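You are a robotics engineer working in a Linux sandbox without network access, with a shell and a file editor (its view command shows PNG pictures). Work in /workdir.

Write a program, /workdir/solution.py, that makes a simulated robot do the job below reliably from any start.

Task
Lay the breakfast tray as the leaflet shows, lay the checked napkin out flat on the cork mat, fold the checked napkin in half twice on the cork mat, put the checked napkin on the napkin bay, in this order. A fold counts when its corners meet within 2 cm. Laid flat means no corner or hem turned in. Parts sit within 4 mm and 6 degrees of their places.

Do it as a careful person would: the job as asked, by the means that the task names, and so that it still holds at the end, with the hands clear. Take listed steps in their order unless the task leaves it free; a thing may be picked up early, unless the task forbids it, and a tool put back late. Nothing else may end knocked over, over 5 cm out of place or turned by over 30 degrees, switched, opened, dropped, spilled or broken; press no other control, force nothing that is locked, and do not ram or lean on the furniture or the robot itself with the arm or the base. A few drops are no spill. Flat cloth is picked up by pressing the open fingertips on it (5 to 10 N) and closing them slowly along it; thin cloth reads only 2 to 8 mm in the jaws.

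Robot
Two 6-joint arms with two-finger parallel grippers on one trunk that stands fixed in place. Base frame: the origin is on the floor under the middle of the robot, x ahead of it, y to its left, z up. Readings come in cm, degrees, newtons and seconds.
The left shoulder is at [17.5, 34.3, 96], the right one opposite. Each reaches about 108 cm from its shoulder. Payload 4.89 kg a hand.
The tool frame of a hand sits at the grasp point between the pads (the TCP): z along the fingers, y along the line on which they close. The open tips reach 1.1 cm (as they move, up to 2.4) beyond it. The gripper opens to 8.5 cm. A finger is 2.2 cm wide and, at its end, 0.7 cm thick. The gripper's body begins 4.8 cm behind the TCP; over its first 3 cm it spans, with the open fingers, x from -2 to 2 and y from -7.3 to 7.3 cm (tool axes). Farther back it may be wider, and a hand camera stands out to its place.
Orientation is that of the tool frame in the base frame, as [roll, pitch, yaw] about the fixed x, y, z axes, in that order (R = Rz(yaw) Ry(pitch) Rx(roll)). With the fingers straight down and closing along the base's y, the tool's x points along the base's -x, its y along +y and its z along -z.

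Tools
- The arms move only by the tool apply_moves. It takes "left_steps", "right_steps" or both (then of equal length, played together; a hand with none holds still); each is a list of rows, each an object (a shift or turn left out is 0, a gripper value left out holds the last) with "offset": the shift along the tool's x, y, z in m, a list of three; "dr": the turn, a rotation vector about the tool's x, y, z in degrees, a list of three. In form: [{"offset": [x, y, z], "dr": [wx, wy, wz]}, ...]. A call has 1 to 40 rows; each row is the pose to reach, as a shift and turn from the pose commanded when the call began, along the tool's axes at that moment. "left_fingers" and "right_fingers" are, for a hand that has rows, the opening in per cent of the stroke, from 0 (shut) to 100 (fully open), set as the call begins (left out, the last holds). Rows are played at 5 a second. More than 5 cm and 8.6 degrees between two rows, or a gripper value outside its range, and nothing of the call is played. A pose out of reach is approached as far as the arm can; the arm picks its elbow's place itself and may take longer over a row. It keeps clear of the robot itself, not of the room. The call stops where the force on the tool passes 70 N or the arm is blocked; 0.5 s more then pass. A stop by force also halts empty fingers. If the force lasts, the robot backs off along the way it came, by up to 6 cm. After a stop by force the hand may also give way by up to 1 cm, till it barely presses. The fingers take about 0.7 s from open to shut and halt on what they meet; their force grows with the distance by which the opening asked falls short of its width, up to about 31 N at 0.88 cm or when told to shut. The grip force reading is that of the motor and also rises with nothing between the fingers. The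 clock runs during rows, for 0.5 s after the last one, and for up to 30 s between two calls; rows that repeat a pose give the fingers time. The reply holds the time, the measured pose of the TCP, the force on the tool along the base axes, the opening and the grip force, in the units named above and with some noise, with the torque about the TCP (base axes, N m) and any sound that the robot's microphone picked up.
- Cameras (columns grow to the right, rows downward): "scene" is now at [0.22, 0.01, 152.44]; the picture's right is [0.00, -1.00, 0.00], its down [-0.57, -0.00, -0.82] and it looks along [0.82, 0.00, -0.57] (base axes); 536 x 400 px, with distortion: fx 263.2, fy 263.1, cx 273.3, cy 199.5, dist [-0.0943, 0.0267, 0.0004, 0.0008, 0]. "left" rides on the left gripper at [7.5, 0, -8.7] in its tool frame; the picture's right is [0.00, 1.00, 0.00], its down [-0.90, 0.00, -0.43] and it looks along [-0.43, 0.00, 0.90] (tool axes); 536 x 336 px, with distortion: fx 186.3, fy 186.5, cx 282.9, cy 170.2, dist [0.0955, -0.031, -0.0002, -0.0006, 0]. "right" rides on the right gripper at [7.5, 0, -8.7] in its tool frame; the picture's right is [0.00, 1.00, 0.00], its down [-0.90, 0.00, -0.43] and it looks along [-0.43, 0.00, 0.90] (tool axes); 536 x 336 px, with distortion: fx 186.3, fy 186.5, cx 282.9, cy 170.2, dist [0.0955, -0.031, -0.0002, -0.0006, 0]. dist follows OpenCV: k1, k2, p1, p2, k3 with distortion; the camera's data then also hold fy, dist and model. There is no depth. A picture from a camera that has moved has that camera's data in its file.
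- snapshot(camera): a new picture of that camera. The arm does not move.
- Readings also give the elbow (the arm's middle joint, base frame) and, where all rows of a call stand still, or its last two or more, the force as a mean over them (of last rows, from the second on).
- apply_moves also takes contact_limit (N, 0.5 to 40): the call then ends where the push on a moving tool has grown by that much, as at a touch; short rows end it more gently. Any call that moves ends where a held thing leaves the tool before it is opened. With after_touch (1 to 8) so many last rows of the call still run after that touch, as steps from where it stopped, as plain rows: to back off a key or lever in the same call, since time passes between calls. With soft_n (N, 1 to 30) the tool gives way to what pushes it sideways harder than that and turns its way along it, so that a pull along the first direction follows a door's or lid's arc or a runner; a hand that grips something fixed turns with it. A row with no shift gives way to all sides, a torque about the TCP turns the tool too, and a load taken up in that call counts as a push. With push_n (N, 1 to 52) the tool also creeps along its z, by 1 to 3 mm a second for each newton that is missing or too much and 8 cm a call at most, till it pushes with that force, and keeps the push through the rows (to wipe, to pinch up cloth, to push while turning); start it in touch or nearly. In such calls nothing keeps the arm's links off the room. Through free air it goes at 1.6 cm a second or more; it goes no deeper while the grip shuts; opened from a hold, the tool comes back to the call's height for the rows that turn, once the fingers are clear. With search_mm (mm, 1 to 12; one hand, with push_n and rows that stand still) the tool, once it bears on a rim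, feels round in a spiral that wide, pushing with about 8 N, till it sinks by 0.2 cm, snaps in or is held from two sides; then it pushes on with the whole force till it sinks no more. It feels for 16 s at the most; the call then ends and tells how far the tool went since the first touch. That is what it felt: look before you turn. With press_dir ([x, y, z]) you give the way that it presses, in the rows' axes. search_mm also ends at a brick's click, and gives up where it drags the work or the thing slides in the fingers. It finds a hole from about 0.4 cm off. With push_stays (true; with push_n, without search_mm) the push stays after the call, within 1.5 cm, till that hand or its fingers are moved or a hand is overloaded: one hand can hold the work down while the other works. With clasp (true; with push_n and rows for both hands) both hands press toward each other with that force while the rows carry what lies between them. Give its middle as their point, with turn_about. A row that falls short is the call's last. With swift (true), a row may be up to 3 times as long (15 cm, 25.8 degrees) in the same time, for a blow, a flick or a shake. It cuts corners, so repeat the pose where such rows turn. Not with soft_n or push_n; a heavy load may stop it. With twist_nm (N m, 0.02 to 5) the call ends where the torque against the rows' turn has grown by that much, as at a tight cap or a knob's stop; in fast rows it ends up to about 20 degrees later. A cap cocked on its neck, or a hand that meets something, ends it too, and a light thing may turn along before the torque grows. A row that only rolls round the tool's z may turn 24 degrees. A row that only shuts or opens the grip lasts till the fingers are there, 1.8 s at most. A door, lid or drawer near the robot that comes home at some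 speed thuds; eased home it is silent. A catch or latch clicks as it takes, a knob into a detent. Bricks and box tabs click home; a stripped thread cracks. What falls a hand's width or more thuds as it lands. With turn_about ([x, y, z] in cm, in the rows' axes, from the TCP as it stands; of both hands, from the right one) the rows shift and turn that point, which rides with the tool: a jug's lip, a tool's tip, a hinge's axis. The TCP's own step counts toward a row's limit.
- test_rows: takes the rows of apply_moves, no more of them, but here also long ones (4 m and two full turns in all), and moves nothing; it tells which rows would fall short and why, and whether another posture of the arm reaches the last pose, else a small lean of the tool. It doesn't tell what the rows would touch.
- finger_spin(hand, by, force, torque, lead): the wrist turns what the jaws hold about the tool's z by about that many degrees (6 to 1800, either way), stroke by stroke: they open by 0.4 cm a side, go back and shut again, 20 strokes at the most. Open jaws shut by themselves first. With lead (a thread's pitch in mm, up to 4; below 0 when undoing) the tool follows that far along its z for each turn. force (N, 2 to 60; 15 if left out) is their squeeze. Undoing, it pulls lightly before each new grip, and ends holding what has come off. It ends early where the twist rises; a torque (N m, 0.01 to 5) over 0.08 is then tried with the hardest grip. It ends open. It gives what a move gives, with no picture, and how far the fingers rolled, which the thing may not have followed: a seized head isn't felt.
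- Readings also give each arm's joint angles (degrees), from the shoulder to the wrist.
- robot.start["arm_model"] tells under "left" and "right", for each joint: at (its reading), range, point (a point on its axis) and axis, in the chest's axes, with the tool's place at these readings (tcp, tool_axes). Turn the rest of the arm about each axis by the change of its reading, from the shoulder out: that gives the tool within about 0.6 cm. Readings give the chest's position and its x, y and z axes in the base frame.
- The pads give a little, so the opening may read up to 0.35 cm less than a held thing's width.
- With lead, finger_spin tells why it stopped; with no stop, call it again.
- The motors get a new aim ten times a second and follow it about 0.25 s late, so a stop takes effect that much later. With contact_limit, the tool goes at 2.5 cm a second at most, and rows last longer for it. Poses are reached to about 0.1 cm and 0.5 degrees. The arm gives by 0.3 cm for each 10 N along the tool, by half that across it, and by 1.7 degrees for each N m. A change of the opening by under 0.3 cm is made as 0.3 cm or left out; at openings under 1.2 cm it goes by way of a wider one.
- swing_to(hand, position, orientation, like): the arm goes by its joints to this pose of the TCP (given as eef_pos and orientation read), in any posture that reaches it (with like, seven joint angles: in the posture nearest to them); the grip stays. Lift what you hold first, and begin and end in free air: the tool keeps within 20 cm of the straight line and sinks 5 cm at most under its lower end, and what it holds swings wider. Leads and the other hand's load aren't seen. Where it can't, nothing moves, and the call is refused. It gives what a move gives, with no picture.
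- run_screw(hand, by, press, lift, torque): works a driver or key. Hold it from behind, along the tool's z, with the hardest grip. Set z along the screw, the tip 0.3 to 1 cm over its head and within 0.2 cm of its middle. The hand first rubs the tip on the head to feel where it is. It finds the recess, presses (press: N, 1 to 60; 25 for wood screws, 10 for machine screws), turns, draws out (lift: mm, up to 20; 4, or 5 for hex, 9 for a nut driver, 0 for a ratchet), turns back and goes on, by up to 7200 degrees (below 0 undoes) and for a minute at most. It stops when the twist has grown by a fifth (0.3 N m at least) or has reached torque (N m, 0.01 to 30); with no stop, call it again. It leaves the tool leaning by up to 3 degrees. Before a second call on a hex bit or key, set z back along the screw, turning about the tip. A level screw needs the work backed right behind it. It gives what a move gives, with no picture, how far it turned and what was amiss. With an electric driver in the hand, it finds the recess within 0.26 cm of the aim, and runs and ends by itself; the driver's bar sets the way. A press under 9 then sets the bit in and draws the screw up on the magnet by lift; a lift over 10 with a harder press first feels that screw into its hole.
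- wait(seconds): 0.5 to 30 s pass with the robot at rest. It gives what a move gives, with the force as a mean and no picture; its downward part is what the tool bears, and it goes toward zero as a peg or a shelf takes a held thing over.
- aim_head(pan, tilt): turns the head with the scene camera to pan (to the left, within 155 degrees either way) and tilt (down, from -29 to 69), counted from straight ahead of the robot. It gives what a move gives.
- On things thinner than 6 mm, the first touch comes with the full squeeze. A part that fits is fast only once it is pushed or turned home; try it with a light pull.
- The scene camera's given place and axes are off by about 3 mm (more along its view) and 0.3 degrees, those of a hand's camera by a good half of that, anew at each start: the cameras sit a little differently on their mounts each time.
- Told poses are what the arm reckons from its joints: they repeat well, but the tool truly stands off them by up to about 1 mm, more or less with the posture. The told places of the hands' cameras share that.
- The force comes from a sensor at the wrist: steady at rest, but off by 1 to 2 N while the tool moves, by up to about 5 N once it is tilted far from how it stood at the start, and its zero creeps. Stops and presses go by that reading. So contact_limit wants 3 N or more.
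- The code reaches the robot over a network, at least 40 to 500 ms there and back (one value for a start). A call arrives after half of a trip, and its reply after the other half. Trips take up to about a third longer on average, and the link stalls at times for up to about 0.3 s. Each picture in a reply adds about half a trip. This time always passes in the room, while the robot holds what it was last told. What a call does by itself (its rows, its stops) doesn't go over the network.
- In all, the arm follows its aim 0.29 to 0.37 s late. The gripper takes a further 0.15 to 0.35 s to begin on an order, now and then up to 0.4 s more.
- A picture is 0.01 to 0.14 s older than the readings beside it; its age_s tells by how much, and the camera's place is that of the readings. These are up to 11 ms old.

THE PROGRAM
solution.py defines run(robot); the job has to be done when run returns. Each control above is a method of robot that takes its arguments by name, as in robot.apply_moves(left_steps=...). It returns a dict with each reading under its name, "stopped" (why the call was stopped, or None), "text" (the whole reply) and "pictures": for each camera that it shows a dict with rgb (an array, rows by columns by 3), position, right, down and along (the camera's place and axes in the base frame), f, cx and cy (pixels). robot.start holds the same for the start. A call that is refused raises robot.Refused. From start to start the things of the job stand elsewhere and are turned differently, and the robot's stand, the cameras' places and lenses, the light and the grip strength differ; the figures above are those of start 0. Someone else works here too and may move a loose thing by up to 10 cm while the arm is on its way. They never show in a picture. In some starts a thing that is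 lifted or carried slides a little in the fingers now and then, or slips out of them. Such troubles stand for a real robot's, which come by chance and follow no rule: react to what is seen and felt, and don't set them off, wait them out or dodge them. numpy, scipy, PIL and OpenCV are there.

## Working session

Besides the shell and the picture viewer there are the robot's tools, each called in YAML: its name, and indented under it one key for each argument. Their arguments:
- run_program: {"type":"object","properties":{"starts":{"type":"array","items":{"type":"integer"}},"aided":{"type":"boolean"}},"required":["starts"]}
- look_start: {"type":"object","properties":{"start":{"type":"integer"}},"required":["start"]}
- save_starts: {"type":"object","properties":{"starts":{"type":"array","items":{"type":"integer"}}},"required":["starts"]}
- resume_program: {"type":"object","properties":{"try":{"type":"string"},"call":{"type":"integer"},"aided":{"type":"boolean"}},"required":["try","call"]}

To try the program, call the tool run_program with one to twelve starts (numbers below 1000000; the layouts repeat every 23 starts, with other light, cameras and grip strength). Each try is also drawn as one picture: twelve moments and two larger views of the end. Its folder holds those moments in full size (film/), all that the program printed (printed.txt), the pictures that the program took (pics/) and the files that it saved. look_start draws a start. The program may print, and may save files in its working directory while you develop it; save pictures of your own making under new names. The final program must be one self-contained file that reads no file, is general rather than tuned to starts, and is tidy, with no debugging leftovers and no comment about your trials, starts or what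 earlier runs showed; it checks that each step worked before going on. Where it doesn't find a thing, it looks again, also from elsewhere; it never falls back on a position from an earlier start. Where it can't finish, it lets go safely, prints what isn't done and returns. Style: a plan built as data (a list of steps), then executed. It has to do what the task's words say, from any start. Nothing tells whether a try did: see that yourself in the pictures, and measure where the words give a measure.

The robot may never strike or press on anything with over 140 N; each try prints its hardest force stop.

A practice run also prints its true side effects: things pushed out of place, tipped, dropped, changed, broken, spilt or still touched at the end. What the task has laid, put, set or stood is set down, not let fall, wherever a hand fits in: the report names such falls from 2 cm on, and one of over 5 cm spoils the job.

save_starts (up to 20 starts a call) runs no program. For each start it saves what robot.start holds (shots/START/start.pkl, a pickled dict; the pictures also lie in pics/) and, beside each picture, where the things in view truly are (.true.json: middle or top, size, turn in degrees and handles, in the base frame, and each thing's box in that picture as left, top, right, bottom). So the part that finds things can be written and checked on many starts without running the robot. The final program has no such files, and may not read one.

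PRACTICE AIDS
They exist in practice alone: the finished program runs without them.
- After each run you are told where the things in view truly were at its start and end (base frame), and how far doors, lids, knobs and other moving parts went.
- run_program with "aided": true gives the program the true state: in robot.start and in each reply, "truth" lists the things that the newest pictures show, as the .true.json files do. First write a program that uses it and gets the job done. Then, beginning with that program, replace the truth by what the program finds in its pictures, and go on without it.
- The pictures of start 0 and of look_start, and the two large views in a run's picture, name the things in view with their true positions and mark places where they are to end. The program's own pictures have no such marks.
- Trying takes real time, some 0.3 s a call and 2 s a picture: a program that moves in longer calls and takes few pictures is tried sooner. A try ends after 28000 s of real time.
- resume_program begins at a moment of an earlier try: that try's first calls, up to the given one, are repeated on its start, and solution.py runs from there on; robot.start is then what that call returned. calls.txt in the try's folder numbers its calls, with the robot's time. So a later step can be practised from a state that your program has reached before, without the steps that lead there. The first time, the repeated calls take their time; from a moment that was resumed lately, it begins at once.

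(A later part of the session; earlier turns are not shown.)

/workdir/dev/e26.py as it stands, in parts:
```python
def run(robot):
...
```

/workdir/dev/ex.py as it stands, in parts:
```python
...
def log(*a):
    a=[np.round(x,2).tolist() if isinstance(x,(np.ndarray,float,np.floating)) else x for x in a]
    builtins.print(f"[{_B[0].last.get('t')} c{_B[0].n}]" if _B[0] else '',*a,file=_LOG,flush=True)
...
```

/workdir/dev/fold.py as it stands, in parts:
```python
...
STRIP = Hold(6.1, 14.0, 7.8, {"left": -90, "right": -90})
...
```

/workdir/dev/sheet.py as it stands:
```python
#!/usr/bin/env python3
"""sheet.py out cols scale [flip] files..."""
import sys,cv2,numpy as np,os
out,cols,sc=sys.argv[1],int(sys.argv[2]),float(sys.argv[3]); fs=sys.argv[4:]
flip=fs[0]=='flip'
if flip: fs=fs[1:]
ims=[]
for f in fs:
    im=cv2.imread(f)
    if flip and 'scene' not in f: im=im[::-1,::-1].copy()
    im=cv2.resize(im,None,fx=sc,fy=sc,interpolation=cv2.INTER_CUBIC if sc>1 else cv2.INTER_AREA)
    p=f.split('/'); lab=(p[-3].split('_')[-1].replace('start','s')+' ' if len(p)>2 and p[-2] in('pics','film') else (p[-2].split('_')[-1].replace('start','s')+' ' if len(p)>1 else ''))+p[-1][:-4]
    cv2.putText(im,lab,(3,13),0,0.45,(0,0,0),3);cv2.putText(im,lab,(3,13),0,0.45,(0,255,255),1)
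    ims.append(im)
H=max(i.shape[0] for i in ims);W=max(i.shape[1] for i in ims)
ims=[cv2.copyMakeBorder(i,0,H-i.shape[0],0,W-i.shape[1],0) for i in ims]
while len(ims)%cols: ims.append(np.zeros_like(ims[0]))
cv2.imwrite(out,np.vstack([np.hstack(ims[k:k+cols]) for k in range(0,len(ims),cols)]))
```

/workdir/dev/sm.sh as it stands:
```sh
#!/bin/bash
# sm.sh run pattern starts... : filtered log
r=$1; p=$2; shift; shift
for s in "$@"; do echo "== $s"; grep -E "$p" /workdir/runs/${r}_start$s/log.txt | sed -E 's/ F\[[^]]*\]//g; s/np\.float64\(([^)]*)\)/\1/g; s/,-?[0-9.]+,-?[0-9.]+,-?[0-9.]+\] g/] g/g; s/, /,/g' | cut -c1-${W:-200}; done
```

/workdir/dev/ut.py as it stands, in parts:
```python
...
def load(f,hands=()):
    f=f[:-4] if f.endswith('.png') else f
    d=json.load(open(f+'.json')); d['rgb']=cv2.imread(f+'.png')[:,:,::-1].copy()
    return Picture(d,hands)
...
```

run_program:
  starts: [1,4,7,8,19,2,13,18,5,6,21,10]
  aided: true

```text
start 1: the program ran to its end; ended at 284 s after 148 calls; force stops 0; side effects: none; picture: runs/041_start1/film.png
truly, at the start (base frame, cm): juice glass middle [98.3, 45.7, 78.2], turned -14.0 degrees; salt shaker middle [91.9, 40.6, 77.6], turned -14.0 degrees; marmalade pot middle [88.2, 48.5, 76.6], turned -14.0 degrees; egg cup middle [78.4, 51.2, 76.3], turned -14.0 degrees; marmalade pot lid middle [78.3, 43.9, 75.8], turned 48.0 degrees; boiled egg middle [70.3, 47.1, 77.5], turned -14.0 degrees; checked napkin middle [89.4, -8.8, 75.8], its own corners [[84.2, -9.1, 74.1], [95.1, -15.8, 74.4], [87.2, -9.2, 78.3], [81.5, 0.1, 74.1]], 17% lying open; cork mat top [85.0, -12.0, 74.0], turned -90.0 degrees; napkin bay top [76.6, 22.5, 74.6], turned -90.0 degrees
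truly, at the end (base frame, cm): juice glass middle [98.3, 45.7, 78.2], turned -14.0 degrees; salt shaker middle [91.9, 40.6, 77.6], turned -14.0 degrees; marmalade pot middle [88.2, 48.5, 76.6], turned -14.0 degrees; egg cup middle [78.4, 51.2, 76.3], turned -14.0 degrees; marmalade pot lid middle [78.3, 43.9, 75.8], turned 48.0 degrees; boiled egg middle [70.3, 47.1, 77.5], turned -14.0 degrees; checked napkin middle [76.6, 20.6, 74.8], its own corners [[69.4, 13.0, 75.1], [69.6, 12.7, 75.2], [69.1, 13.6, 74.7], [70.4, 14.1, 76.3]], 26% lying open; cork mat top [85.0, -12.0, 74.0], turned -90.0 degrees; napkin bay top [76.6, 22.5, 74.6], turned -90.0 degrees; breakfast tray middle [85.0, 22.5, 74.9], turned -90.0 degrees; crockery tray middle [84.6, 46.6, 75.0], turned -104.0 degrees; breakfast leaflet middle [122.2, 21.2, 87.3], turned -100.0 degrees

start 4: the program ran to its end; ended at 268 s after 138 calls; force stops 0; side effects: none; picture: runs/041_start4/film.png
truly, at the start (base frame, cm): juice glass middle [98.1, 48.2, 78.2], turned 1.0 degrees; salt shaker middle [93.2, 41.6, 77.6], turned 1.0 degrees; marmalade pot middle [87.6, 48.2, 76.6], turned 1.0 degrees; egg cup middle [77.4, 48.4, 76.3], turned 1.0 degrees; marmalade pot lid middle [82.2, 42.2, 75.8], turned 1.0 degrees; boiled egg middle [70.7, 42.3, 77.5], turned 1.0 degrees; checked napkin middle [82.1, -15.5, 75.8], its own corners [[75.9, -15.2, 74.1], [84.4, -24.1, 74.2], [94.5, -18.2, 74.1], [78.9, -3.4, 74.1]], 26% lying open; cork mat top [85.0, -12.0, 74.0], turned -90.0 degrees; napkin bay top [76.6, 22.5, 74.6], turned -90.0 degrees
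truly, at the end (base frame, cm): juice glass middle [98.1, 48.2, 78.2], turned 1.0 degrees; salt shaker middle [93.2, 41.6, 77.6], turned 1.0 degrees; marmalade pot middle [87.6, 48.2, 76.6], turned 1.0 degrees; egg cup middle [77.4, 48.4, 76.3], turned 1.0 degrees; marmalade pot lid middle [82.2, 42.2, 75.8], turned 1.0 degrees; boiled egg middle [70.7, 42.3, 77.5], turned 1.0 degrees; checked napkin middle [76.5, 22.2, 74.9], its own corners [[69.7, 13.9, 75.0], [69.2, 14.9, 74.7], [68.6, 16.5, 75.9], [69.1, 15.0, 74.7]], 27% lying open; cork mat top [85.0, -12.0, 74.0], turned -90.0 degrees; napkin bay top [76.6, 22.5, 74.6], turned -90.0 degrees; breakfast tray middle [85.0, 22.5, 74.9], turned -90.0 degrees; crockery tray middle [84.7, 45.5, 75.0], turned -89.0 degrees; breakfast leaflet middle [121.8, 23.5, 87.3], turned -93.0 degrees

start 7: the program ran to its end; ended at 267 s after 134 calls; force stops 0; side effects: none; picture: runs/041_start7/film.png
truly, at the start (base frame, cm): juice glass middle [100.3, 40.7, 78.2], turned -10.0 degrees; salt shaker middle [94.3, 35.2, 77.6], turned -10.0 degrees; marmalade pot middle [90.0, 42.7, 76.6], turned -10.0 degrees; egg cup middle [80.0, 44.8, 76.3], turned -10.0 degrees; marmalade pot lid middle [83.6, 37.9, 75.8], turned -10.0 degrees; boiled egg middle [72.3, 40.0, 77.5], turned -10.0 degrees; checked napkin middle [92.3, -18.9, 76.2], its own corners [[86.8, -18.8, 74.1], [96.8, -26.9, 74.4], [91.0, -24.7, 77.2], [86.3, -8.1, 74.1]], 18% lying open; cork mat top [85.0, -17.0, 74.0], turned -90.0 degrees; napkin bay top [76.6, 17.5, 74.6], turned -90.0 degrees
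truly, at the end (base frame, cm): juice glass middle [100.3, 40.7, 78.2], turned -10.0 degrees; salt shaker middle [94.3, 35.2, 77.6], turned -10.0 degrees; marmalade pot middle [90.0, 42.7, 76.6], turned -10.0 degrees; egg cup middle [80.0, 44.8, 76.3], turned -10.0 degrees; marmalade pot lid middle [83.6, 37.9, 75.8], turned -10.0 degrees; boiled egg middle [72.3, 40.0, 77.5], turned -10.0 degrees; checked napkin middle [76.2, 17.6, 74.9], its own corners [[67.7, 12.2, 74.7], [68.7, 10.7, 75.7], [67.8, 10.8, 74.7], [68.3, 12.5, 74.9]], 26% lying open; cork mat top [85.0, -17.0, 74.0], turned -90.0 degrees; napkin bay top [76.6, 17.5, 74.6], turned -90.0 degrees; breakfast tray middle [85.0, 17.5, 74.9], turned -90.0 degrees; crockery tray middle [86.6, 40.6, 75.0], turned -100.0 degrees; breakfast leaflet middle [123.5, 4.5, 87.3], turned -70.0 degrees

start 8: the program ran to its end; ended at 281 s after 122 calls; force stops 0; side effects: none; picture: runs/041_start8/film.png
truly, at the start (base frame, cm): juice glass middle [98.4, 44.1, 78.2], turned -2.0 degrees; salt shaker middle [93.2, 37.8, 77.6], turned -2.0 degrees; marmalade pot middle [87.9, 44.7, 76.6], turned -2.0 degrees; egg cup middle [77.7, 45.3, 76.3], turned -2.0 degrees; marmalade pot lid middle [77.6, 38.3, 75.8], turned -101.0 degrees; boiled egg middle [70.8, 39.5, 77.5], turned -2.0 degrees; checked napkin middle [91.2, -9.9, 76.0], its own corners [[84.8, -6.7, 74.1], [91.5, -18.5, 74.2], [102.7, -15.4, 74.1], [87.1, 2.2, 74.1]], 26% lying open; cork mat top [85.0, -12.0, 74.0], turned -90.0 degrees; napkin bay top [76.6, 22.5, 74.6], turned -90.0 degrees
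truly, at the end (base frame, cm): juice glass middle [98.4, 44.1, 78.2], turned -2.0 degrees; salt shaker middle [93.2, 37.8, 77.6], turned -2.0 degrees; marmalade pot middle [87.9, 44.7, 76.6], turned -2.0 degrees; egg cup middle [77.7, 45.3, 76.3], turned -2.0 degrees; marmalade pot lid middle [77.6, 38.3, 75.8], turned -101.0 degrees; boiled egg middle [70.8, 39.5, 77.5], turned -2.0 degrees; checked napkin middle [76.7, 22.1, 75.4], its own corners [[70.0, 29.8, 75.0], [70.4, 29.3, 74.9], [69.8, 29.6, 76.5], [71.5, 28.0, 75.3]], 24% lying open; cork mat top [85.0, -12.0, 74.0], turned -90.0 degrees; napkin bay top [76.6, 22.5, 74.6], turned -90.0 degrees; breakfast tray middle [85.0, 22.5, 74.9], turned -90.0 degrees; crockery tray middle [84.8, 42.1, 75.0], turned -92.0 degrees; breakfast leaflet middle [118.7, 26.7, 87.3], turned -83.0 degrees

start 19: the program ran to its end; ended at 132 s after 64 calls; force stops 0; side effects: none; picture: runs/041_start19/film.png
truly, at the start (base frame, cm): juice glass middle [97.7, 40.4, 78.2], turned -6.0 degrees; salt shaker middle [92.0, 34.5, 77.6], turned -6.0 degrees; marmalade pot middle [87.2, 41.8, 76.6], turned -6.0 degrees; egg cup middle [78.7, 43.5, 76.3], turned 167.0 degrees; marmalade pot lid middle [78.9, 35.9, 75.8], turned 5.0 degrees; boiled egg middle [69.7, 38.0, 77.5], turned -6.0 degrees; checked napkin middle [82.1, -14.7, 75.9], its own corners [[76.4, -14.1, 74.1], [86.2, -22.4, 74.2], [79.3, -19.0, 76.4], [74.5, -4.8, 74.2]], 17% lying open; cork mat top [85.0, -17.0, 74.0], turned -90.0 degrees; napkin bay top [76.6, 17.5, 74.6], turned -90.0 degrees; breakfast tray middle [85.0, 17.5, 74.9], turned -90.0 degrees; crockery tray middle [84.0, 39.4, 75.0], turned -96.0 degrees
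truly, at the end (base frame, cm): juice glass middle [97.7, 40.4, 78.2], turned -6.0 degrees; checked napkin middle [84.3, -19.8, 74.1], its own corners [[69.3, -3.4, 74.1], [99.2, -5.6, 74.8], [99.5, -34.8, 75.0], [68.7, -35.2, 74.1]], 97% lying open; cork mat top [85.0, -17.0, 74.0], turned -90.0 degrees; breakfast tray middle [85.0, 17.5, 74.9], turned -90.0 degrees; breakfast leaflet middle [123.5, 4.2, 87.3], turned -93.0 degrees; address label middle [93.5, -0.5, 34.5], turned -90.0 degrees
se Trouble("the napkin is not in the fingers")
<run_path>.Trouble: the napkin is not in the fingers

start 2: the program ran to its end; ended at 230 s after 115 calls; force stops 0; side effects: none; picture: runs/041_start2/film.png
truly, at the start (base frame, cm): juice glass middle [98.3, 52.0, 78.2], turned -5.0 degrees; salt shaker middle [92.7, 46.0, 77.6], turned -5.0 degrees; marmalade pot middle [87.9, 53.2, 76.6], turned -5.0 degrees; egg cup middle [77.7, 54.4, 76.3], turned -5.0 degrees; marmalade pot lid middle [78.9, 47.3, 75.8], turned 166.0 degrees; boiled egg middle [70.4, 49.1, 77.5], turned -5.0 degrees; checked napkin middle [81.3, -11.5, 76.0], its own corners [[75.5, -8.2, 74.1], [80.9, -20.1, 74.2], [77.2, -13.6, 78.2], [76.3, 0.2, 74.1]], 20% lying open; cork mat top [85.0, -7.0, 74.0], turned -90.0 degrees; napkin bay top [76.6, 27.5, 74.6], turned -90.0 degrees; crockery tray middle [84.6, 50.8, 75.0], turned -95.0 degrees; breakfast tray middle [85.0, 27.5, 74.9], turned -90.0 degrees
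truly, at the end (base frame, cm): juice glass middle [98.3, 52.0, 78.2], turned -5.0 degrees; salt shaker middle [92.7, 46.0, 77.6], turned -5.0 degrees; marmalade pot middle [87.9, 53.2, 76.6], turned -5.0 degrees; egg cup middle [77.7, 54.4, 76.3], turned -5.0 degrees; marmalade pot lid middle [78.9, 47.3, 75.8], turned 166.0 degrees; boiled egg middle [70.4, 49.1, 77.5], turned -5.0 degrees; checked napkin middle [76.9, 27.3, 75.1], its own corners [[70.5, 34.0, 74.9], [70.7, 33.7, 75.1], [71.8, 31.8, 74.7], [70.8, 34.6, 75.4]], 25% lying open; cork mat top [85.0, -7.0, 74.0], turned -90.0 degrees; napkin bay top [76.6, 27.5, 74.6], turned -90.0 degrees; breakfast tray middle [85.0, 27.5, 74.9], turned -90.0 degrees; crockery tray middle [84.6, 50.8, 75.0], turned -95.0 degrees; breakfast leaflet middle [120.7, 26.6, 87.3], turned -99.0 degrees

start 13: the program ran to its end; ended at 431 s after 198 calls; force stops 0; side effects: none; picture: runs/041_start13/film.png
truly, at the start (base frame, cm): juice glass middle [98.3, 56.1, 78.2], turned 1.0 degrees; salt shaker middle [93.4, 49.5, 77.6], turned 1.0 degrees; marmalade pot middle [87.8, 56.1, 76.6], turned 1.0 degrees; egg cup middle [77.6, 56.3, 76.3], turned 1.0 degrees; marmalade pot lid middle [80.9, 48.6, 75.9], turned -132.0 degrees; boiled egg middle [70.9, 50.2, 77.5], turned 1.0 degrees; checked napkin middle [82.4, 3.3, 76.3], its own corners [[77.6, 3.1, 74.4], [86.3, -5.2, 74.3], [80.0, 0.6, 78.4], [76.8, 12.9, 74.1]], 16% lying open; cork mat top [85.0, -2.0, 74.0], turned -90.0 degrees; napkin bay top [76.6, 32.5, 74.6], turned -90.0 degrees; breakfast tray middle [85.0, 32.5, 74.9], turned -90.0 degrees; crockery tray middle [84.9, 53.4, 75.0], turned -89.0 degrees
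truly, at the end (base frame, cm): juice glass middle [98.3, 56.1, 78.2], turned 1.0 degrees; salt shaker middle [93.4, 49.5, 77.6], turned 1.0 degrees; marmalade pot middle [87.8, 56.1, 76.6], turned 1.0 degrees; egg cup middle [77.6, 56.3, 76.3], turned 1.0 degrees; marmalade pot lid middle [80.9, 48.6, 75.9], turned -132.0 degrees; boiled egg middle [70.9, 50.2, 77.5], turned 1.0 degrees; checked napkin middle [76.7, 32.5, 75.1], its own corners [[70.5, 23.9, 75.3], [69.0, 25.4, 74.7], [68.8, 26.5, 75.2], [69.8, 24.9, 75.0]], 25% lying open; cork mat top [85.0, -2.0, 74.0], turned -90.0 degrees; napkin bay top [76.6, 32.5, 74.6], turned -90.0 degrees; breakfast tray middle [85.0, 32.5, 74.9], turned -90.0 degrees; crockery tray middle [84.9, 53.4, 75.0], turned -89.0 degrees; breakfast leaflet middle [119.6, 36.5, 87.3], turned -97.0 degrees

start 18: the program ran to its end; ended at 198 s after 90 calls; force stops 0; side effects: bt napkin is still touched; picture: runs/041_start18/film.png
truly, at the start (base frame, cm): juice glass middle [98.9, 60.7, 78.2], turned 2.0 degrees; salt shaker middle [94.2, 54.0, 77.6], turned 2.0 degrees; marmalade pot middle [88.4, 60.4, 76.6], turned 2.0 degrees; egg cup middle [78.2, 60.3, 76.3], turned 2.0 degrees; marmalade pot lid middle [83.2, 54.3, 75.8], turned 2.0 degrees; boiled egg middle [71.7, 54.0, 77.5], turned 2.0 degrees; checked napkin middle [82.7, 4.1, 75.8], its own corners [[78.1, 8.1, 74.3], [84.1, -4.2, 74.3], [79.5, 1.4, 78.1], [77.2, 15.2, 74.1]], 19% lying open; napkin bay top [76.6, 37.5, 74.6], turned -90.0 degrees; crockery tray middle [85.5, 57.6, 75.0], turned -88.0 degrees
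truly, at the end (base frame, cm): salt shaker middle [94.2, 54.0, 77.6], turned 2.0 degrees; checked napkin middle [73.1, -0.6, 74.6], its own corners [[66.7, -13.5, 74.1], [67.3, 12.8, 74.1], [66.2, 12.5, 74.6], [67.1, -13.7, 74.1]], 39% lying open; cork mat top [85.0, 3.0, 74.0], turned -90.0 degrees; breakfast tray middle [85.0, 37.5, 74.9], turned -90.0 degrees
se Trouble("the napkin is not in the fingers")
<run_path>.Trouble: the napkin is not in the fingers

start 5: the program ran to its end; ended at 227 s after 97 calls; force stops 0; side effects: bt napkin is still touched; picture: runs/041_start5/film.png
truly, at the start (base frame, cm): juice glass middle [98.1, 51.6, 78.2], turned -3.0 degrees; salt shaker middle [92.7, 45.4, 77.6], turned -3.0 degrees; marmalade pot middle [87.6, 52.5, 76.6], turned -3.0 degrees; egg cup middle [77.4, 53.4, 76.3], turned -3.0 degrees; marmalade pot lid middle [82.2, 45.7, 75.9], turned -32.0 degrees; boiled egg middle [70.3, 47.8, 77.5], turned -4.0 degrees; checked napkin middle [86.0, -9.3, 76.0], its own corners [[79.9, -6.3, 74.1], [86.5, -18.1, 74.2], [86.1, -10.1, 80.0], [81.4, 2.1, 74.1]], 20% lying open; cork mat top [85.0, -7.0, 74.0], turned -90.0 degrees; napkin bay top [76.6, 27.5, 74.6], turned -90.0 degrees; crockery tray middle [84.4, 49.9, 75.0], turned -94.0 degrees; breakfast tray middle [85.0, 27.5, 74.9], turned -90.0 degrees
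truly, at the end (base frame, cm): juice glass middle [98.1, 51.6, 78.2], turned -3.0 degrees; checked napkin middle [72.1, -8.2, 74.5], its own corners [[64.9, -21.1, 74.1], [64.4, 4.5, 74.1], [64.5, 4.5, 74.7], [65.0, -20.9, 74.2]], 41% lying open; cork mat top [85.0, -7.0, 74.0], turned -90.0 degrees; napkin bay top [76.6, 27.5, 74.6], turned -90.0 degrees; breakfast tray middle [85.0, 27.5, 74.9], turned -90.0 degrees
se Trouble("the napkin is not in the fingers")
<run_path>.Trouble: the napkin is not in the fingers

start 6: the program ran to its end; ended at 164 s after 74 calls; force stops 0; side effects: none; picture: runs/041_start6/film.png
truly, at the start (base frame, cm): juice glass middle [102.6, 48.8, 78.2], turned 6.0 degrees; salt shaker middle [98.3, 41.8, 77.6], turned 6.0 degrees; marmalade pot middle [92.1, 47.9, 76.6], turned 6.0 degrees; egg cup middle [82.0, 47.1, 76.3], turned 6.0 degrees; marmalade pot lid middle [87.3, 41.4, 75.8], turned 6.0 degrees; boiled egg middle [75.8, 40.4, 77.5], turned 6.0 degrees; checked napkin middle [87.2, -10.1, 75.9], its own corners [[80.8, -7.4, 74.1], [88.0, -18.9, 74.3], [84.6, -14.7, 78.1], [81.0, 1.2, 74.1]], 20% lying open; napkin bay top [81.6, 22.5, 74.6], turned -90.0 degrees
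truly, at the end (base frame, cm): juice glass middle [102.6, 48.8, 78.2], turned 6.0 degrees; checked napkin middle [89.0, -15.1, 74.1], its own corners [[73.0, 0.5, 74.1], [103.5, -0.6, 74.8], [104.8, -29.5, 75.1], [73.8, -30.8, 74.1]], 99% lying open; cork mat top [90.0, -12.0, 74.0], turned -90.0 degrees; napkin bay top [81.6, 22.5, 74.6], turned -90.0 degrees; breakfast tray middle [90.0, 22.5, 74.9], turned -90.0 degrees; breakfast leaflet middle [124.4, 9.8, 87.3], turned -98.0 degrees
le("the napkin does not come to lie flat")
<run_path>.Trouble: the napkin does not come to lie flat

start 21: the program ran to its end; ended at 380 s after 167 calls; force stops 0; side effects: none; picture: runs/041_start21/film.png
truly, at the start (base frame, cm): juice glass middle [98.4, 39.6, 78.2], turned 0.0 degrees; salt shaker middle [93.4, 33.1, 77.6], turned 0.0 degrees; marmalade pot middle [87.9, 39.9, 76.6], turned 0.0 degrees; egg cup middle [76.3, 42.0, 76.3], turned 79.0 degrees; marmalade pot lid middle [82.4, 34.0, 75.8], turned 0.0 degrees; boiled egg middle [70.9, 34.2, 77.5], turned 0.0 degrees; checked napkin middle [83.0, -19.9, 76.0], its own corners [[77.8, -16.4, 74.1], [83.7, -28.6, 74.3], [79.5, -22.9, 78.0], [79.0, -9.0, 74.1]], 17% lying open; cork mat top [85.0, -17.0, 74.0], turned -90.0 degrees; napkin bay top [76.6, 17.5, 74.6], turned -90.0 degrees
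truly, at the end (base frame, cm): salt shaker middle [93.4, 33.1, 77.6], turned 0.0 degrees; egg cup middle [76.3, 42.0, 76.3], turned 79.0 degrees; marmalade pot lid middle [82.4, 34.0, 75.8], turned 0.0 degrees; boiled egg middle [70.9, 34.2, 77.5], turned 0.0 degrees; checked napkin middle [89.8, -19.0, 74.7], its own corners [[89.3, -12.7, 74.1], [86.6, 1.5, 74.3], [72.4, -25.9, 74.1], [91.7, -35.8, 74.3]], 62% lying open; cork mat top [85.0, -17.0, 74.0], turned -90.0 degrees; napkin bay top [76.6, 17.5, 74.6], turned -90.0 degrees; breakfast tray middle [85.0, 17.5, 74.9], turned -90.0 degrees; breakfast leaflet middle [123.2, 10.9, 87.3], turned -94.0 degrees; crockery tray middle [84.9, 37.2, 75.0], turned -90.0 degrees
le("the napkin does not come to lie flat")
<run_path>.Trouble: the napkin does not come to lie flat

start 10: the program ran to its end; ended at 400 s after 184 calls; force stops 0; side effects: bt napkin is still touched; picture: runs/041_start10/film.png
truly, at the start (base frame, cm): juice glass middle [97.9, 51.8, 78.2], turned -2.0 degrees; salt shaker middle [92.7, 45.5, 77.6], turned -2.0 degrees; marmalade pot middle [87.4, 52.3, 76.6], turned -2.0 degrees; egg cup middle [79.7, 54.7, 76.3], turned -128.0 degrees; marmalade pot lid middle [81.7, 46.6, 75.8], turned -2.0 degrees; boiled egg middle [70.2, 47.2, 77.5], turned -2.0 degrees; checked napkin middle [81.5, -1.9, 76.1], its own corners [[76.6, 2.0, 74.1], [81.9, -10.4, 74.2], [79.0, -3.0, 79.6], [78.6, 9.5, 74.1]], 17% lying open; cork mat top [85.0, -7.0, 74.0], turned -90.0 degrees; napkin bay top [76.6, 27.5, 74.6], turned -90.0 degrees
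truly, at the end (base frame, cm): juice glass middle [97.9, 51.8, 78.2], turned -2.0 degrees; checked napkin middle [72.2, -7.9, 74.6], its own corners [[64.8, -19.9, 74.1], [66.0, 3.0, 74.7], [65.1, 4.4, 74.7], [65.6, -18.9, 74.2]], 38% lying open; cork mat top [85.0, -7.0, 74.0], turned -90.0 degrees; breakfast tray middle [85.0, 27.5, 74.9], turned -90.0 degrees
se Trouble("the napkin is not in the fingers")
<run_path>.Trouble: the napkin is not in the fingers
```

```bash
cd /workdir/dev; cat > rel.py <<'EOF'
"""rel.py run starts...: corners relative to their mean at the tagged lines"""
import sys,re,json,numpy as np
for s in sys.argv[2:]:
    out=[]
    for l in open(f'/workdir/runs/{sys.argv[1]}_start{s}/log.txt'):
        m=re.match(r'\[\S+ c(\d+)\] (variant.*|FLAT|STRIP|SQUARE|TURNED|SLID|END|IRONED)',l)
        if not m: continue
        if m.group(2).startswith('variant'): out.append(m.group(2)[8:]); continue
        c=np.array(json.loads(re.findall(r'\[\[.*\]\]',l)[-1])); tag=m.group(2)
        f=lambda v:','.join(f'{x:.1f}' for x in v)
        if tag=='FLAT': out.append(f'FLAT c{m.group(1)} z '+f(c[np.argsort(c[:,0]),2]-74))
        elif tag=='STRIP':
            c=c[np.argsort(c[:,1])]; out.append('STRIP '+' '.join(f(c[k,:2]-c[k+1,:2])+' z'+f(c[k:k+2,2]-74) for k in (0,2)))
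        else:
            d=c[:,None]-c[None]; out.append(f'\n   {tag} {np.linalg.norm(d[...,:2],axis=-1).max():.1f}/{np.linalg.norm(d,axis=-1).max():.1f} '+' | '.join(f(x) for x in c-np.r_[c.mean(0)[:2],c[:,2].min()]))
    print(s,*out)
EOF
python3 rel.py 041 1 4 7 8 2 13 18 5 10 19; W=150 ./sm.sh 041 'stop:|TROUBLE|SHORT' 1 4 7 8 2 13 18 5 10 19 6 21 | cut -c1-120
```

```text
1 (0, 7, (4.2, 1.6)) FLAT c77 z 0.1,1.3,1.0,1.2 STRIP -0.9,0.0 z0.1,1.4 0.1,-0.2 z0.4,0.1 
   SQUARE 1.5/1.8 -0.1,0.4,0.3 | -0.9,-0.1,0.6 | 0.4,0.3,0.0 | 0.5,-0.5,1.6 
   TURNED 1.4/1.8 -0.3,-0.1,0.3 | 0.2,-0.9,0.6 | -0.3,0.4,0.0 | 0.5,0.5,1.6 
   END 2.2/2.3 -0.3,-0.3,0.4 | -0.0,-1.0,0.7 | -0.5,0.1,0.0 | 0.9,1.0,1.5 
   IRONED 1.6/2.1 -0.2,-0.3,0.4 | -0.0,-0.7,0.5 | -0.5,0.2,0.0 | 0.8,0.8,1.6
4 (4, 7, (3.2, 1.1)) FLAT c67 z 1.1,0.7,0.9,0.9 STRIP -0.6,-0.3 z0.1,1.3 0.0,-0.7 z0.9,0.1 
   SQUARE 1.5/1.8 -0.8,-0.4,0.2 | -0.2,0.1,0.0 | 0.5,0.1,1.3 | 0.5,0.3,0.0 
   TURNED 1.5/1.8 0.4,-0.8,0.2 | -0.1,-0.2,0.0 | 0.0,0.5,1.3 | -0.3,0.4,0.0 
   END 3.7/3.7 0.7,-1.3,0.6 | 0.1,-0.3,0.2 | -0.9,2.0,1.3 | 0.1,-0.4,0.0 
   IRONED 2.8/3.0 0.5,-1.2,0.3 | 0.0,-0.2,0.0 | -0.6,1.4,1.2 | -0.1,-0.1,0.0
7 (4, 15, (4.2, 1.6)) FLAT c63 z 0.1,0.1,0.3,1.0 STRIP -0.2,-0.1 z0.1,0.2 0.1,-0.4 z0.5,0.1 
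   SQUARE 1.8/2.0 0.3,0.5,0.0 | -1.0,-0.8,0.7 | 0.3,0.4,0.0 | 0.4,-0.0,0.3 
   TURNED 1.8/1.9 -0.4,0.2,0.1 | 0.8,-1.0,0.7 | -0.4,0.3,0.0 | 0.2,0.3,0.3 
   END 2.1/2.2 -0.4,0.6,0.0 | 0.6,-0.9,1.0 | -0.2,-0.9,0.0 | 0.2,1.2,0.3 
   IRONED 1.8/2.1 -0.4,0.6,0.0 | 0.6,-0.9,1.0 | -0.3,-0.8,0.0 | 0.2,0.9,0.2
8 (2, 15, 4.5) FLAT c61 z 1.4,0.1,0.9,1.1 STRIP 0.6,-0.6 z1.6,0.1 -0.2,-0.9 z0.7,0.1 
   SQUARE 1.0/1.8 -0.7,0.0,0.5 | 0.2,0.2,0.3 | 0.2,0.0,1.8 | 0.3,-0.3,0.0 
   SLID 1.6/1.9 -0.2,-0.4,0.0 | 0.4,0.2,0.3 | -0.9,0.0,1.4 | 0.7,0.1,0.3 
   END 2.3/2.6 -0.4,0.6,0.1 | -0.0,0.1,0.0 | -0.6,0.4,1.6 | 1.1,-1.2,0.4
2 (4, 15, 4.5) FLAT c54 z 0.1,0.1,1.2,1.0 STRIP -0.1,-0.2 z0.1,0.1 -0.1,-0.1 z0.1,0.7 
   SQUARE 1.7/1.7 -0.2,-0.8,0.2 | -0.6,-0.1,0.6 | 0.5,0.8,0.0 | 0.3,0.2,0.6 
   SLID 1.7/1.7 0.3,-0.6,0.8 | -0.4,-0.5,0.4 | 0.5,0.9,0.0 | -0.3,0.3,1.0 
   END 3.0/3.1 -0.5,0.5,0.2 | -0.2,0.2,0.4 | 0.8,-1.7,0.0 | -0.2,1.1,0.7
13 (2, 7, (3.2, 1.1)) FLAT c127 z 0.1,0.1,1.1,1.1 STRIP -0.3,-0.1 z0.1,0.5 -0.2,-0.2 z0.1,0.1 
   SQUARE 2.4/2.4 -1.0,-1.0,0.5 | 0.4,0.7,0.0 | 0.6,0.8,0.5 | -0.1,-0.4,0.3 
   TURNED 2.4/2.4 1.0,-1.1,0.4 | -0.7,0.4,0.0 | -0.7,0.6,0.5 | 0.4,-0.1,0.2 
   END 2.9/2.9 1.0,-1.2,0.6 | -0.5,0.3,0.0 | -0.7,1.2,0.5 | 0.2,-0.2,0.3 
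   IRONED 3.1/3.1 1.0,-1.3,0.6 | -0.5,0.2,0.0 | -0.7,1.3,0.5 | 0.3,-0.3,0.3
18 (4, 15, 4.5) FLAT c61 z 0.1,0.1,1.5,1.0 STRIP 0.3,-0.2 z0.1,0.1 -1.1,-0.3 z0.7,0.1
5 (0, 15, 4.5) FLAT c68 z 0.2,0.1,1.5,0.9 STRIP 0.0,-0.2 z0.1,0.2 -0.1,-0.1 z0.1,0.6
10 (6, 15, (3.2, 1.1)) FLAT c155 z 0.1,0.1,0.1,0.2 STRIP -0.7,-1.0 z0.1,0.2 0.8,-1.5 z0.7,0.7
19 (4, 7, 4.5) FLAT c54 z 0.1,0.1,1.0,0.8
== 1
[43.5 c22]    stop: stopped in row 3 (right hand): the force on the tool changed by as much as was asked; the commanded 
[85.3 c40]    stop: stopped in row 3 (left hand): the force on the tool changed by as much as was asked; the commanded p
== 4
[17.4 c11]    stop: stopped in row 1 (right hand): the held thing left the tool; the commanded pose is now the measured 
[54.7 c28]    stop: stopped in row 3 (right hand): the force on the tool changed by as much as was asked; the commanded 
[96.5 c45]    stop: stopped in row 3 (left hand): the force on the tool changed by as much as was asked; the commanded p
== 7
[46.8 c22]    stop: stopped in row 5 (left hand): the force on the tool changed by as much as was asked; the commanded p
[87.8 c39]    stop: stopped in row 3 (left hand): the force on the tool changed by as much as was asked; the commanded p
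[196.4 c92]    SHORT {'left': ([66.9,-13.4,78.2,-0.5,14.2,-0.7],[66.8,-13.2,77.1,-0.5,13.8,-0.1]),'right': ([78.1,-13.0,
== 8
[49.1 c22]    stop: stopped in row 6 (right hand): the force on the tool changed by as much as was asked; the commanded 
[99.1 c39]    stop: stopped in row 3 (right hand): the force on the tool changed by as much as was asked; the commanded 
[209.9 c90]    SHORT {'left': ([67.2,-8.6,78.3,0.5,14.6,-0.4],[67.0,-8.6,77.2,0.4,14.1,-0.4]),'right': ([78.2,-7.9,78.2,
== 2
[40.6 c22]    stop: stopped in row 5 (left hand): the force on the tool changed by as much as was asked; the commanded p
[79.5 c39]    stop: stopped in row 3 (left hand): the force on the tool changed by as much as was asked; the commanded p
[168.1 c83]    SHORT {'left': ([66.5,-8.5,78.2,0.1,14.3,-0.3],[66.4,-8.3,77.3,-0.0,13.8,0.0]),'right': ([77.7,-7.7,78.3,
== 13
[83.5 c38]    stop: stopped in row 5 (left hand): the force on the tool changed by as much as was asked; the commanded p
[139.7 c61]    stop: stopped in row 3 (left hand): the force on the tool changed by as much as was asked; the commanded 
[236.1 c105]    stop: stopped in row 4 (right hand): the force on the tool changed by as much as was asked; the commande
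== 18
[43.3 c22]    stop: stopped in row 5 (left hand): the force on the tool changed by as much as was asked; the commanded p
[90.1 c39]    stop: stopped in row 3 (left hand): the force on the tool changed by as much as was asked; the commanded p
== 5
[40.3 c20]    stop: stopped in row 1 (left hand): the held thing left the tool; the commanded pose is now the measured o
[59.3 c27]    stop: stopped in row 4 (right hand): the force on the tool changed by as much as was asked; the commanded 
[108.9 c45]    stop: stopped in row 3 (left hand): the force on the tool changed by as much as was asked; the commanded 
== 10
[81.1 c38]    stop: stopped in row 6 (right hand): the force on the tool changed by as much as was asked; the commanded 
[135.8 c62]    stop: stopped in row 4 (right hand): the force on the tool changed by as much as was asked; the commanded
[230.7 c102]    stop: stopped in row 6 (right hand): the force on the tool changed by as much as was asked; the commande
[285.7 c126]    stop: stopped in row 3 (left hand): the force on the tool changed by as much as was asked; the commanded
== 19
[41.3 c22]    stop: stopped in row 3 (right hand): the force on the tool changed by as much as was asked; the commanded 
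[84.3 c39]    stop: stopped in row 3 (left hand): the force on the tool changed by as much as was asked; the commanded p
== 6
[43.9 c22]    stop: stopped in row 2 (right hand): the force on the tool changed by as much as was asked; the commanded 
[85.9 c39]    stop: stopped in row 4 (right hand): the force on the tool changed by as much as was asked; the commanded 
[107.3 c48] TROUBLE no hand reaches a turned corner of the napkin
[124.4 c56] TROUBLE no hand reaches a turned corner of the napkin
[141.9 c64] TROUBLE no hand reaches a turned corner of the napkin
[159.4 c72] TROUBLE no hand reaches a turned corner of the napkin
== 21
[58.5 c28]    stop: stopped in row 3 (left hand): the force on the tool changed by as much as was asked; the commanded p
[224.1 c100]    stop: stopped in row 3 (right hand): the force on the tool changed by as much as was asked; the commande
[370.5 c164]    stop: stopped in row 5 (right hand): the force on the tool changed by as much as was asked; the commande
```

```bash
cd /workdir/dev; for s in 18 5 10 19 1 2; do echo == $s; grep -E 'shut|pinched' ../runs/041_start$s/log.txt | tail -n $([ $s = 1 -o $s = 2 ] && echo 6 || echo 2) | sed -E 's/\[\[.*//; s/,-?[0-9.]+,-?[0-9.]+,-?[0-9.]+\] F\[[^,]*,[^,]*,/] F[/g' | cut -c1-130; done; cat > pk.py <<'EOF'
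"""pk.py out cols scale run:tagregex ... : hand pictures by tag / negative index"""
import sys,json,glob,re,subprocess
fs=[]
for a in sys.argv[4:]:
    d,pat=a.split(':'); d='/workdir/runs/'+d
    T=json.load(open(d+'/truths.json')); P=sorted(glob.glob(d+'/pics/*.png'))
    P=P[-len(T):] if len(P)>=len(T) else P
    if re.match(r'^[-0-9,]+$',pat): fs+=[P[int(i)] for i in pat.split(',')]
    elif pat[0]=='c' and pat[1].isdigit(): fs+=[p for p,t in zip(P,T) if t['n'] in map(int,pat[1:].split(','))]
    else: fs+=[p for p,t in zip(P,T) if re.search(pat,t.get('tag','')+' '+t['cam'])]
subprocess.run(['python3','/workdir/dev/sheet.py',*sys.argv[1:4],'flip',*fs])
EOF
ls ../runs/041_start2/pics/*.png | wc -l; python3 -c "
import json;print(len(json.load(open('/workdir/runs/041_start2/truths.json'))))"; python3 pk.py ../tmp/a.png 5 0.72 '041_start2:before|around|taken|in bay|hung left' 041_start2:-1 '041_start1:taken|at rim|in bay' 041_start1:-2 041_start4:-2 041_start7:-2 041_start8:-1
```

```text
== 18
[195.8 c89] shut: l [67.4,-1.0,73.8] F[9.9] g8.81/0.0 | r [77.9,-0.3,76.7] F[16.2] g0.39/3.8 
[197.9 c90] pinched: l [67.4,-0.9,75.2] F[9.0] g7.18/3.5 | r [77.8,-0.5,77.4] F[0.3] g0.35/2.7 
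== 5
[226.0 c96] shut: l [67.4,-8.5,73.2] F[12.5] g8.79/0.0 | r [76.9,-7.9,73.1] F[14.8] g8.79/0.0 
[227.2 c97] pinched: l [67.4,-8.5,74.2] F[5.2] g8.43/1.9 | r [76.8,-7.8,74.0] F[5.8] g8.51/1.8 
== 10
[398.0 c183] shut: l [67.1,-7.8,74.5] F[11.6] g6.52/6.9 | r [77.8,-7.8,76.8] F[15.1] g0.36/3.1 
[400.0 c184] pinched: l [67.0,-7.9,76.0] F[10.4] g4.16/3.8 | r [77.7,-7.8,77.4] F[0.3] g0.36/4.1 
== 19
[130.8 c63] shut: l [83.1,-6.7,76.5] F[7.7] g0.0/15.5 | r [82.5,-33.2,76.5] F[7.7] g0.0/16.3 
[131.7 c64] pinched: l [83.0,-6.6,77.5] F[-0.3] g0.0/16.0 | r [82.5,-33.2,77.6] F[0.0] g0.0/16.4 
== 1
[171.1 c86] shut: l [81.8,-1.3,76.6] F[7.1] g0.25/5.0 | r [81.2,-27.9,76.5] F[7.3] g0.17/38.8 
[172.2 c87] pinched: l [81.7,-1.3,77.6] F[-0.2] g0.2/5.1 | r [81.2,-27.8,77.6] F[-0.2] g0.17/39.3 
[209.9 c105] shut: l [66.8,-8.3,76.8] F[7.3] g0.48/4.6 | r [78.1,-7.8,76.7] F[7.1] g0.39/6.0 
[211.7 c106] pinched: l [66.7,-8.2,77.9] F[-0.1] g0.25/38.6 | r [78.1,-7.9,77.7] F[-0.9] g0.36/4.4 
[257.1 c129] shut: l [76.5,5.3,76.6] F[5.8] g0.25/39.2 
[258.2 c130] pinched: l [76.4,5.2,77.8] F[-0.2] g0.25/39.0 
== 2
[72.2 c36] shut: l [84.3,9.4,76.5] F[6.9] g0.17/39.8 | r [73.5,-14.9,76.6] F[7.0] g0.17/39.7 
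[73.2 c37] pinched: l [84.3,9.4,77.6] F[-0.2] g0.17/39.8 | r [73.5,-15.0,77.6] F[-1.1] g0.11/39.7 
[128.3 c63] shut: l [82.1,4.0,76.5] F[7.3] g0.2/39.7 | r [81.7,-22.6,76.6] F[6.9] g0.17/39.2 
[129.4 c64] pinched: l [82.0,4.0,77.6] F[-0.3] g0.17/39.8 | r [81.6,-22.6,77.7] F[-1.0] g0.17/39.8 
[167.2 c82] shut: l [66.5,-8.5,76.7] F[15.4] g0.28/18.4 | r [77.7,-7.7,76.8] F[16.0] g0.45/39.8 
[168.1 c83] pinched: l [66.4,-8.3,77.3] F[-0.6] g0.28/17.8 | r [77.5,-7.7,77.4] F[-0.2] g0.28/39.5 
32
29
```

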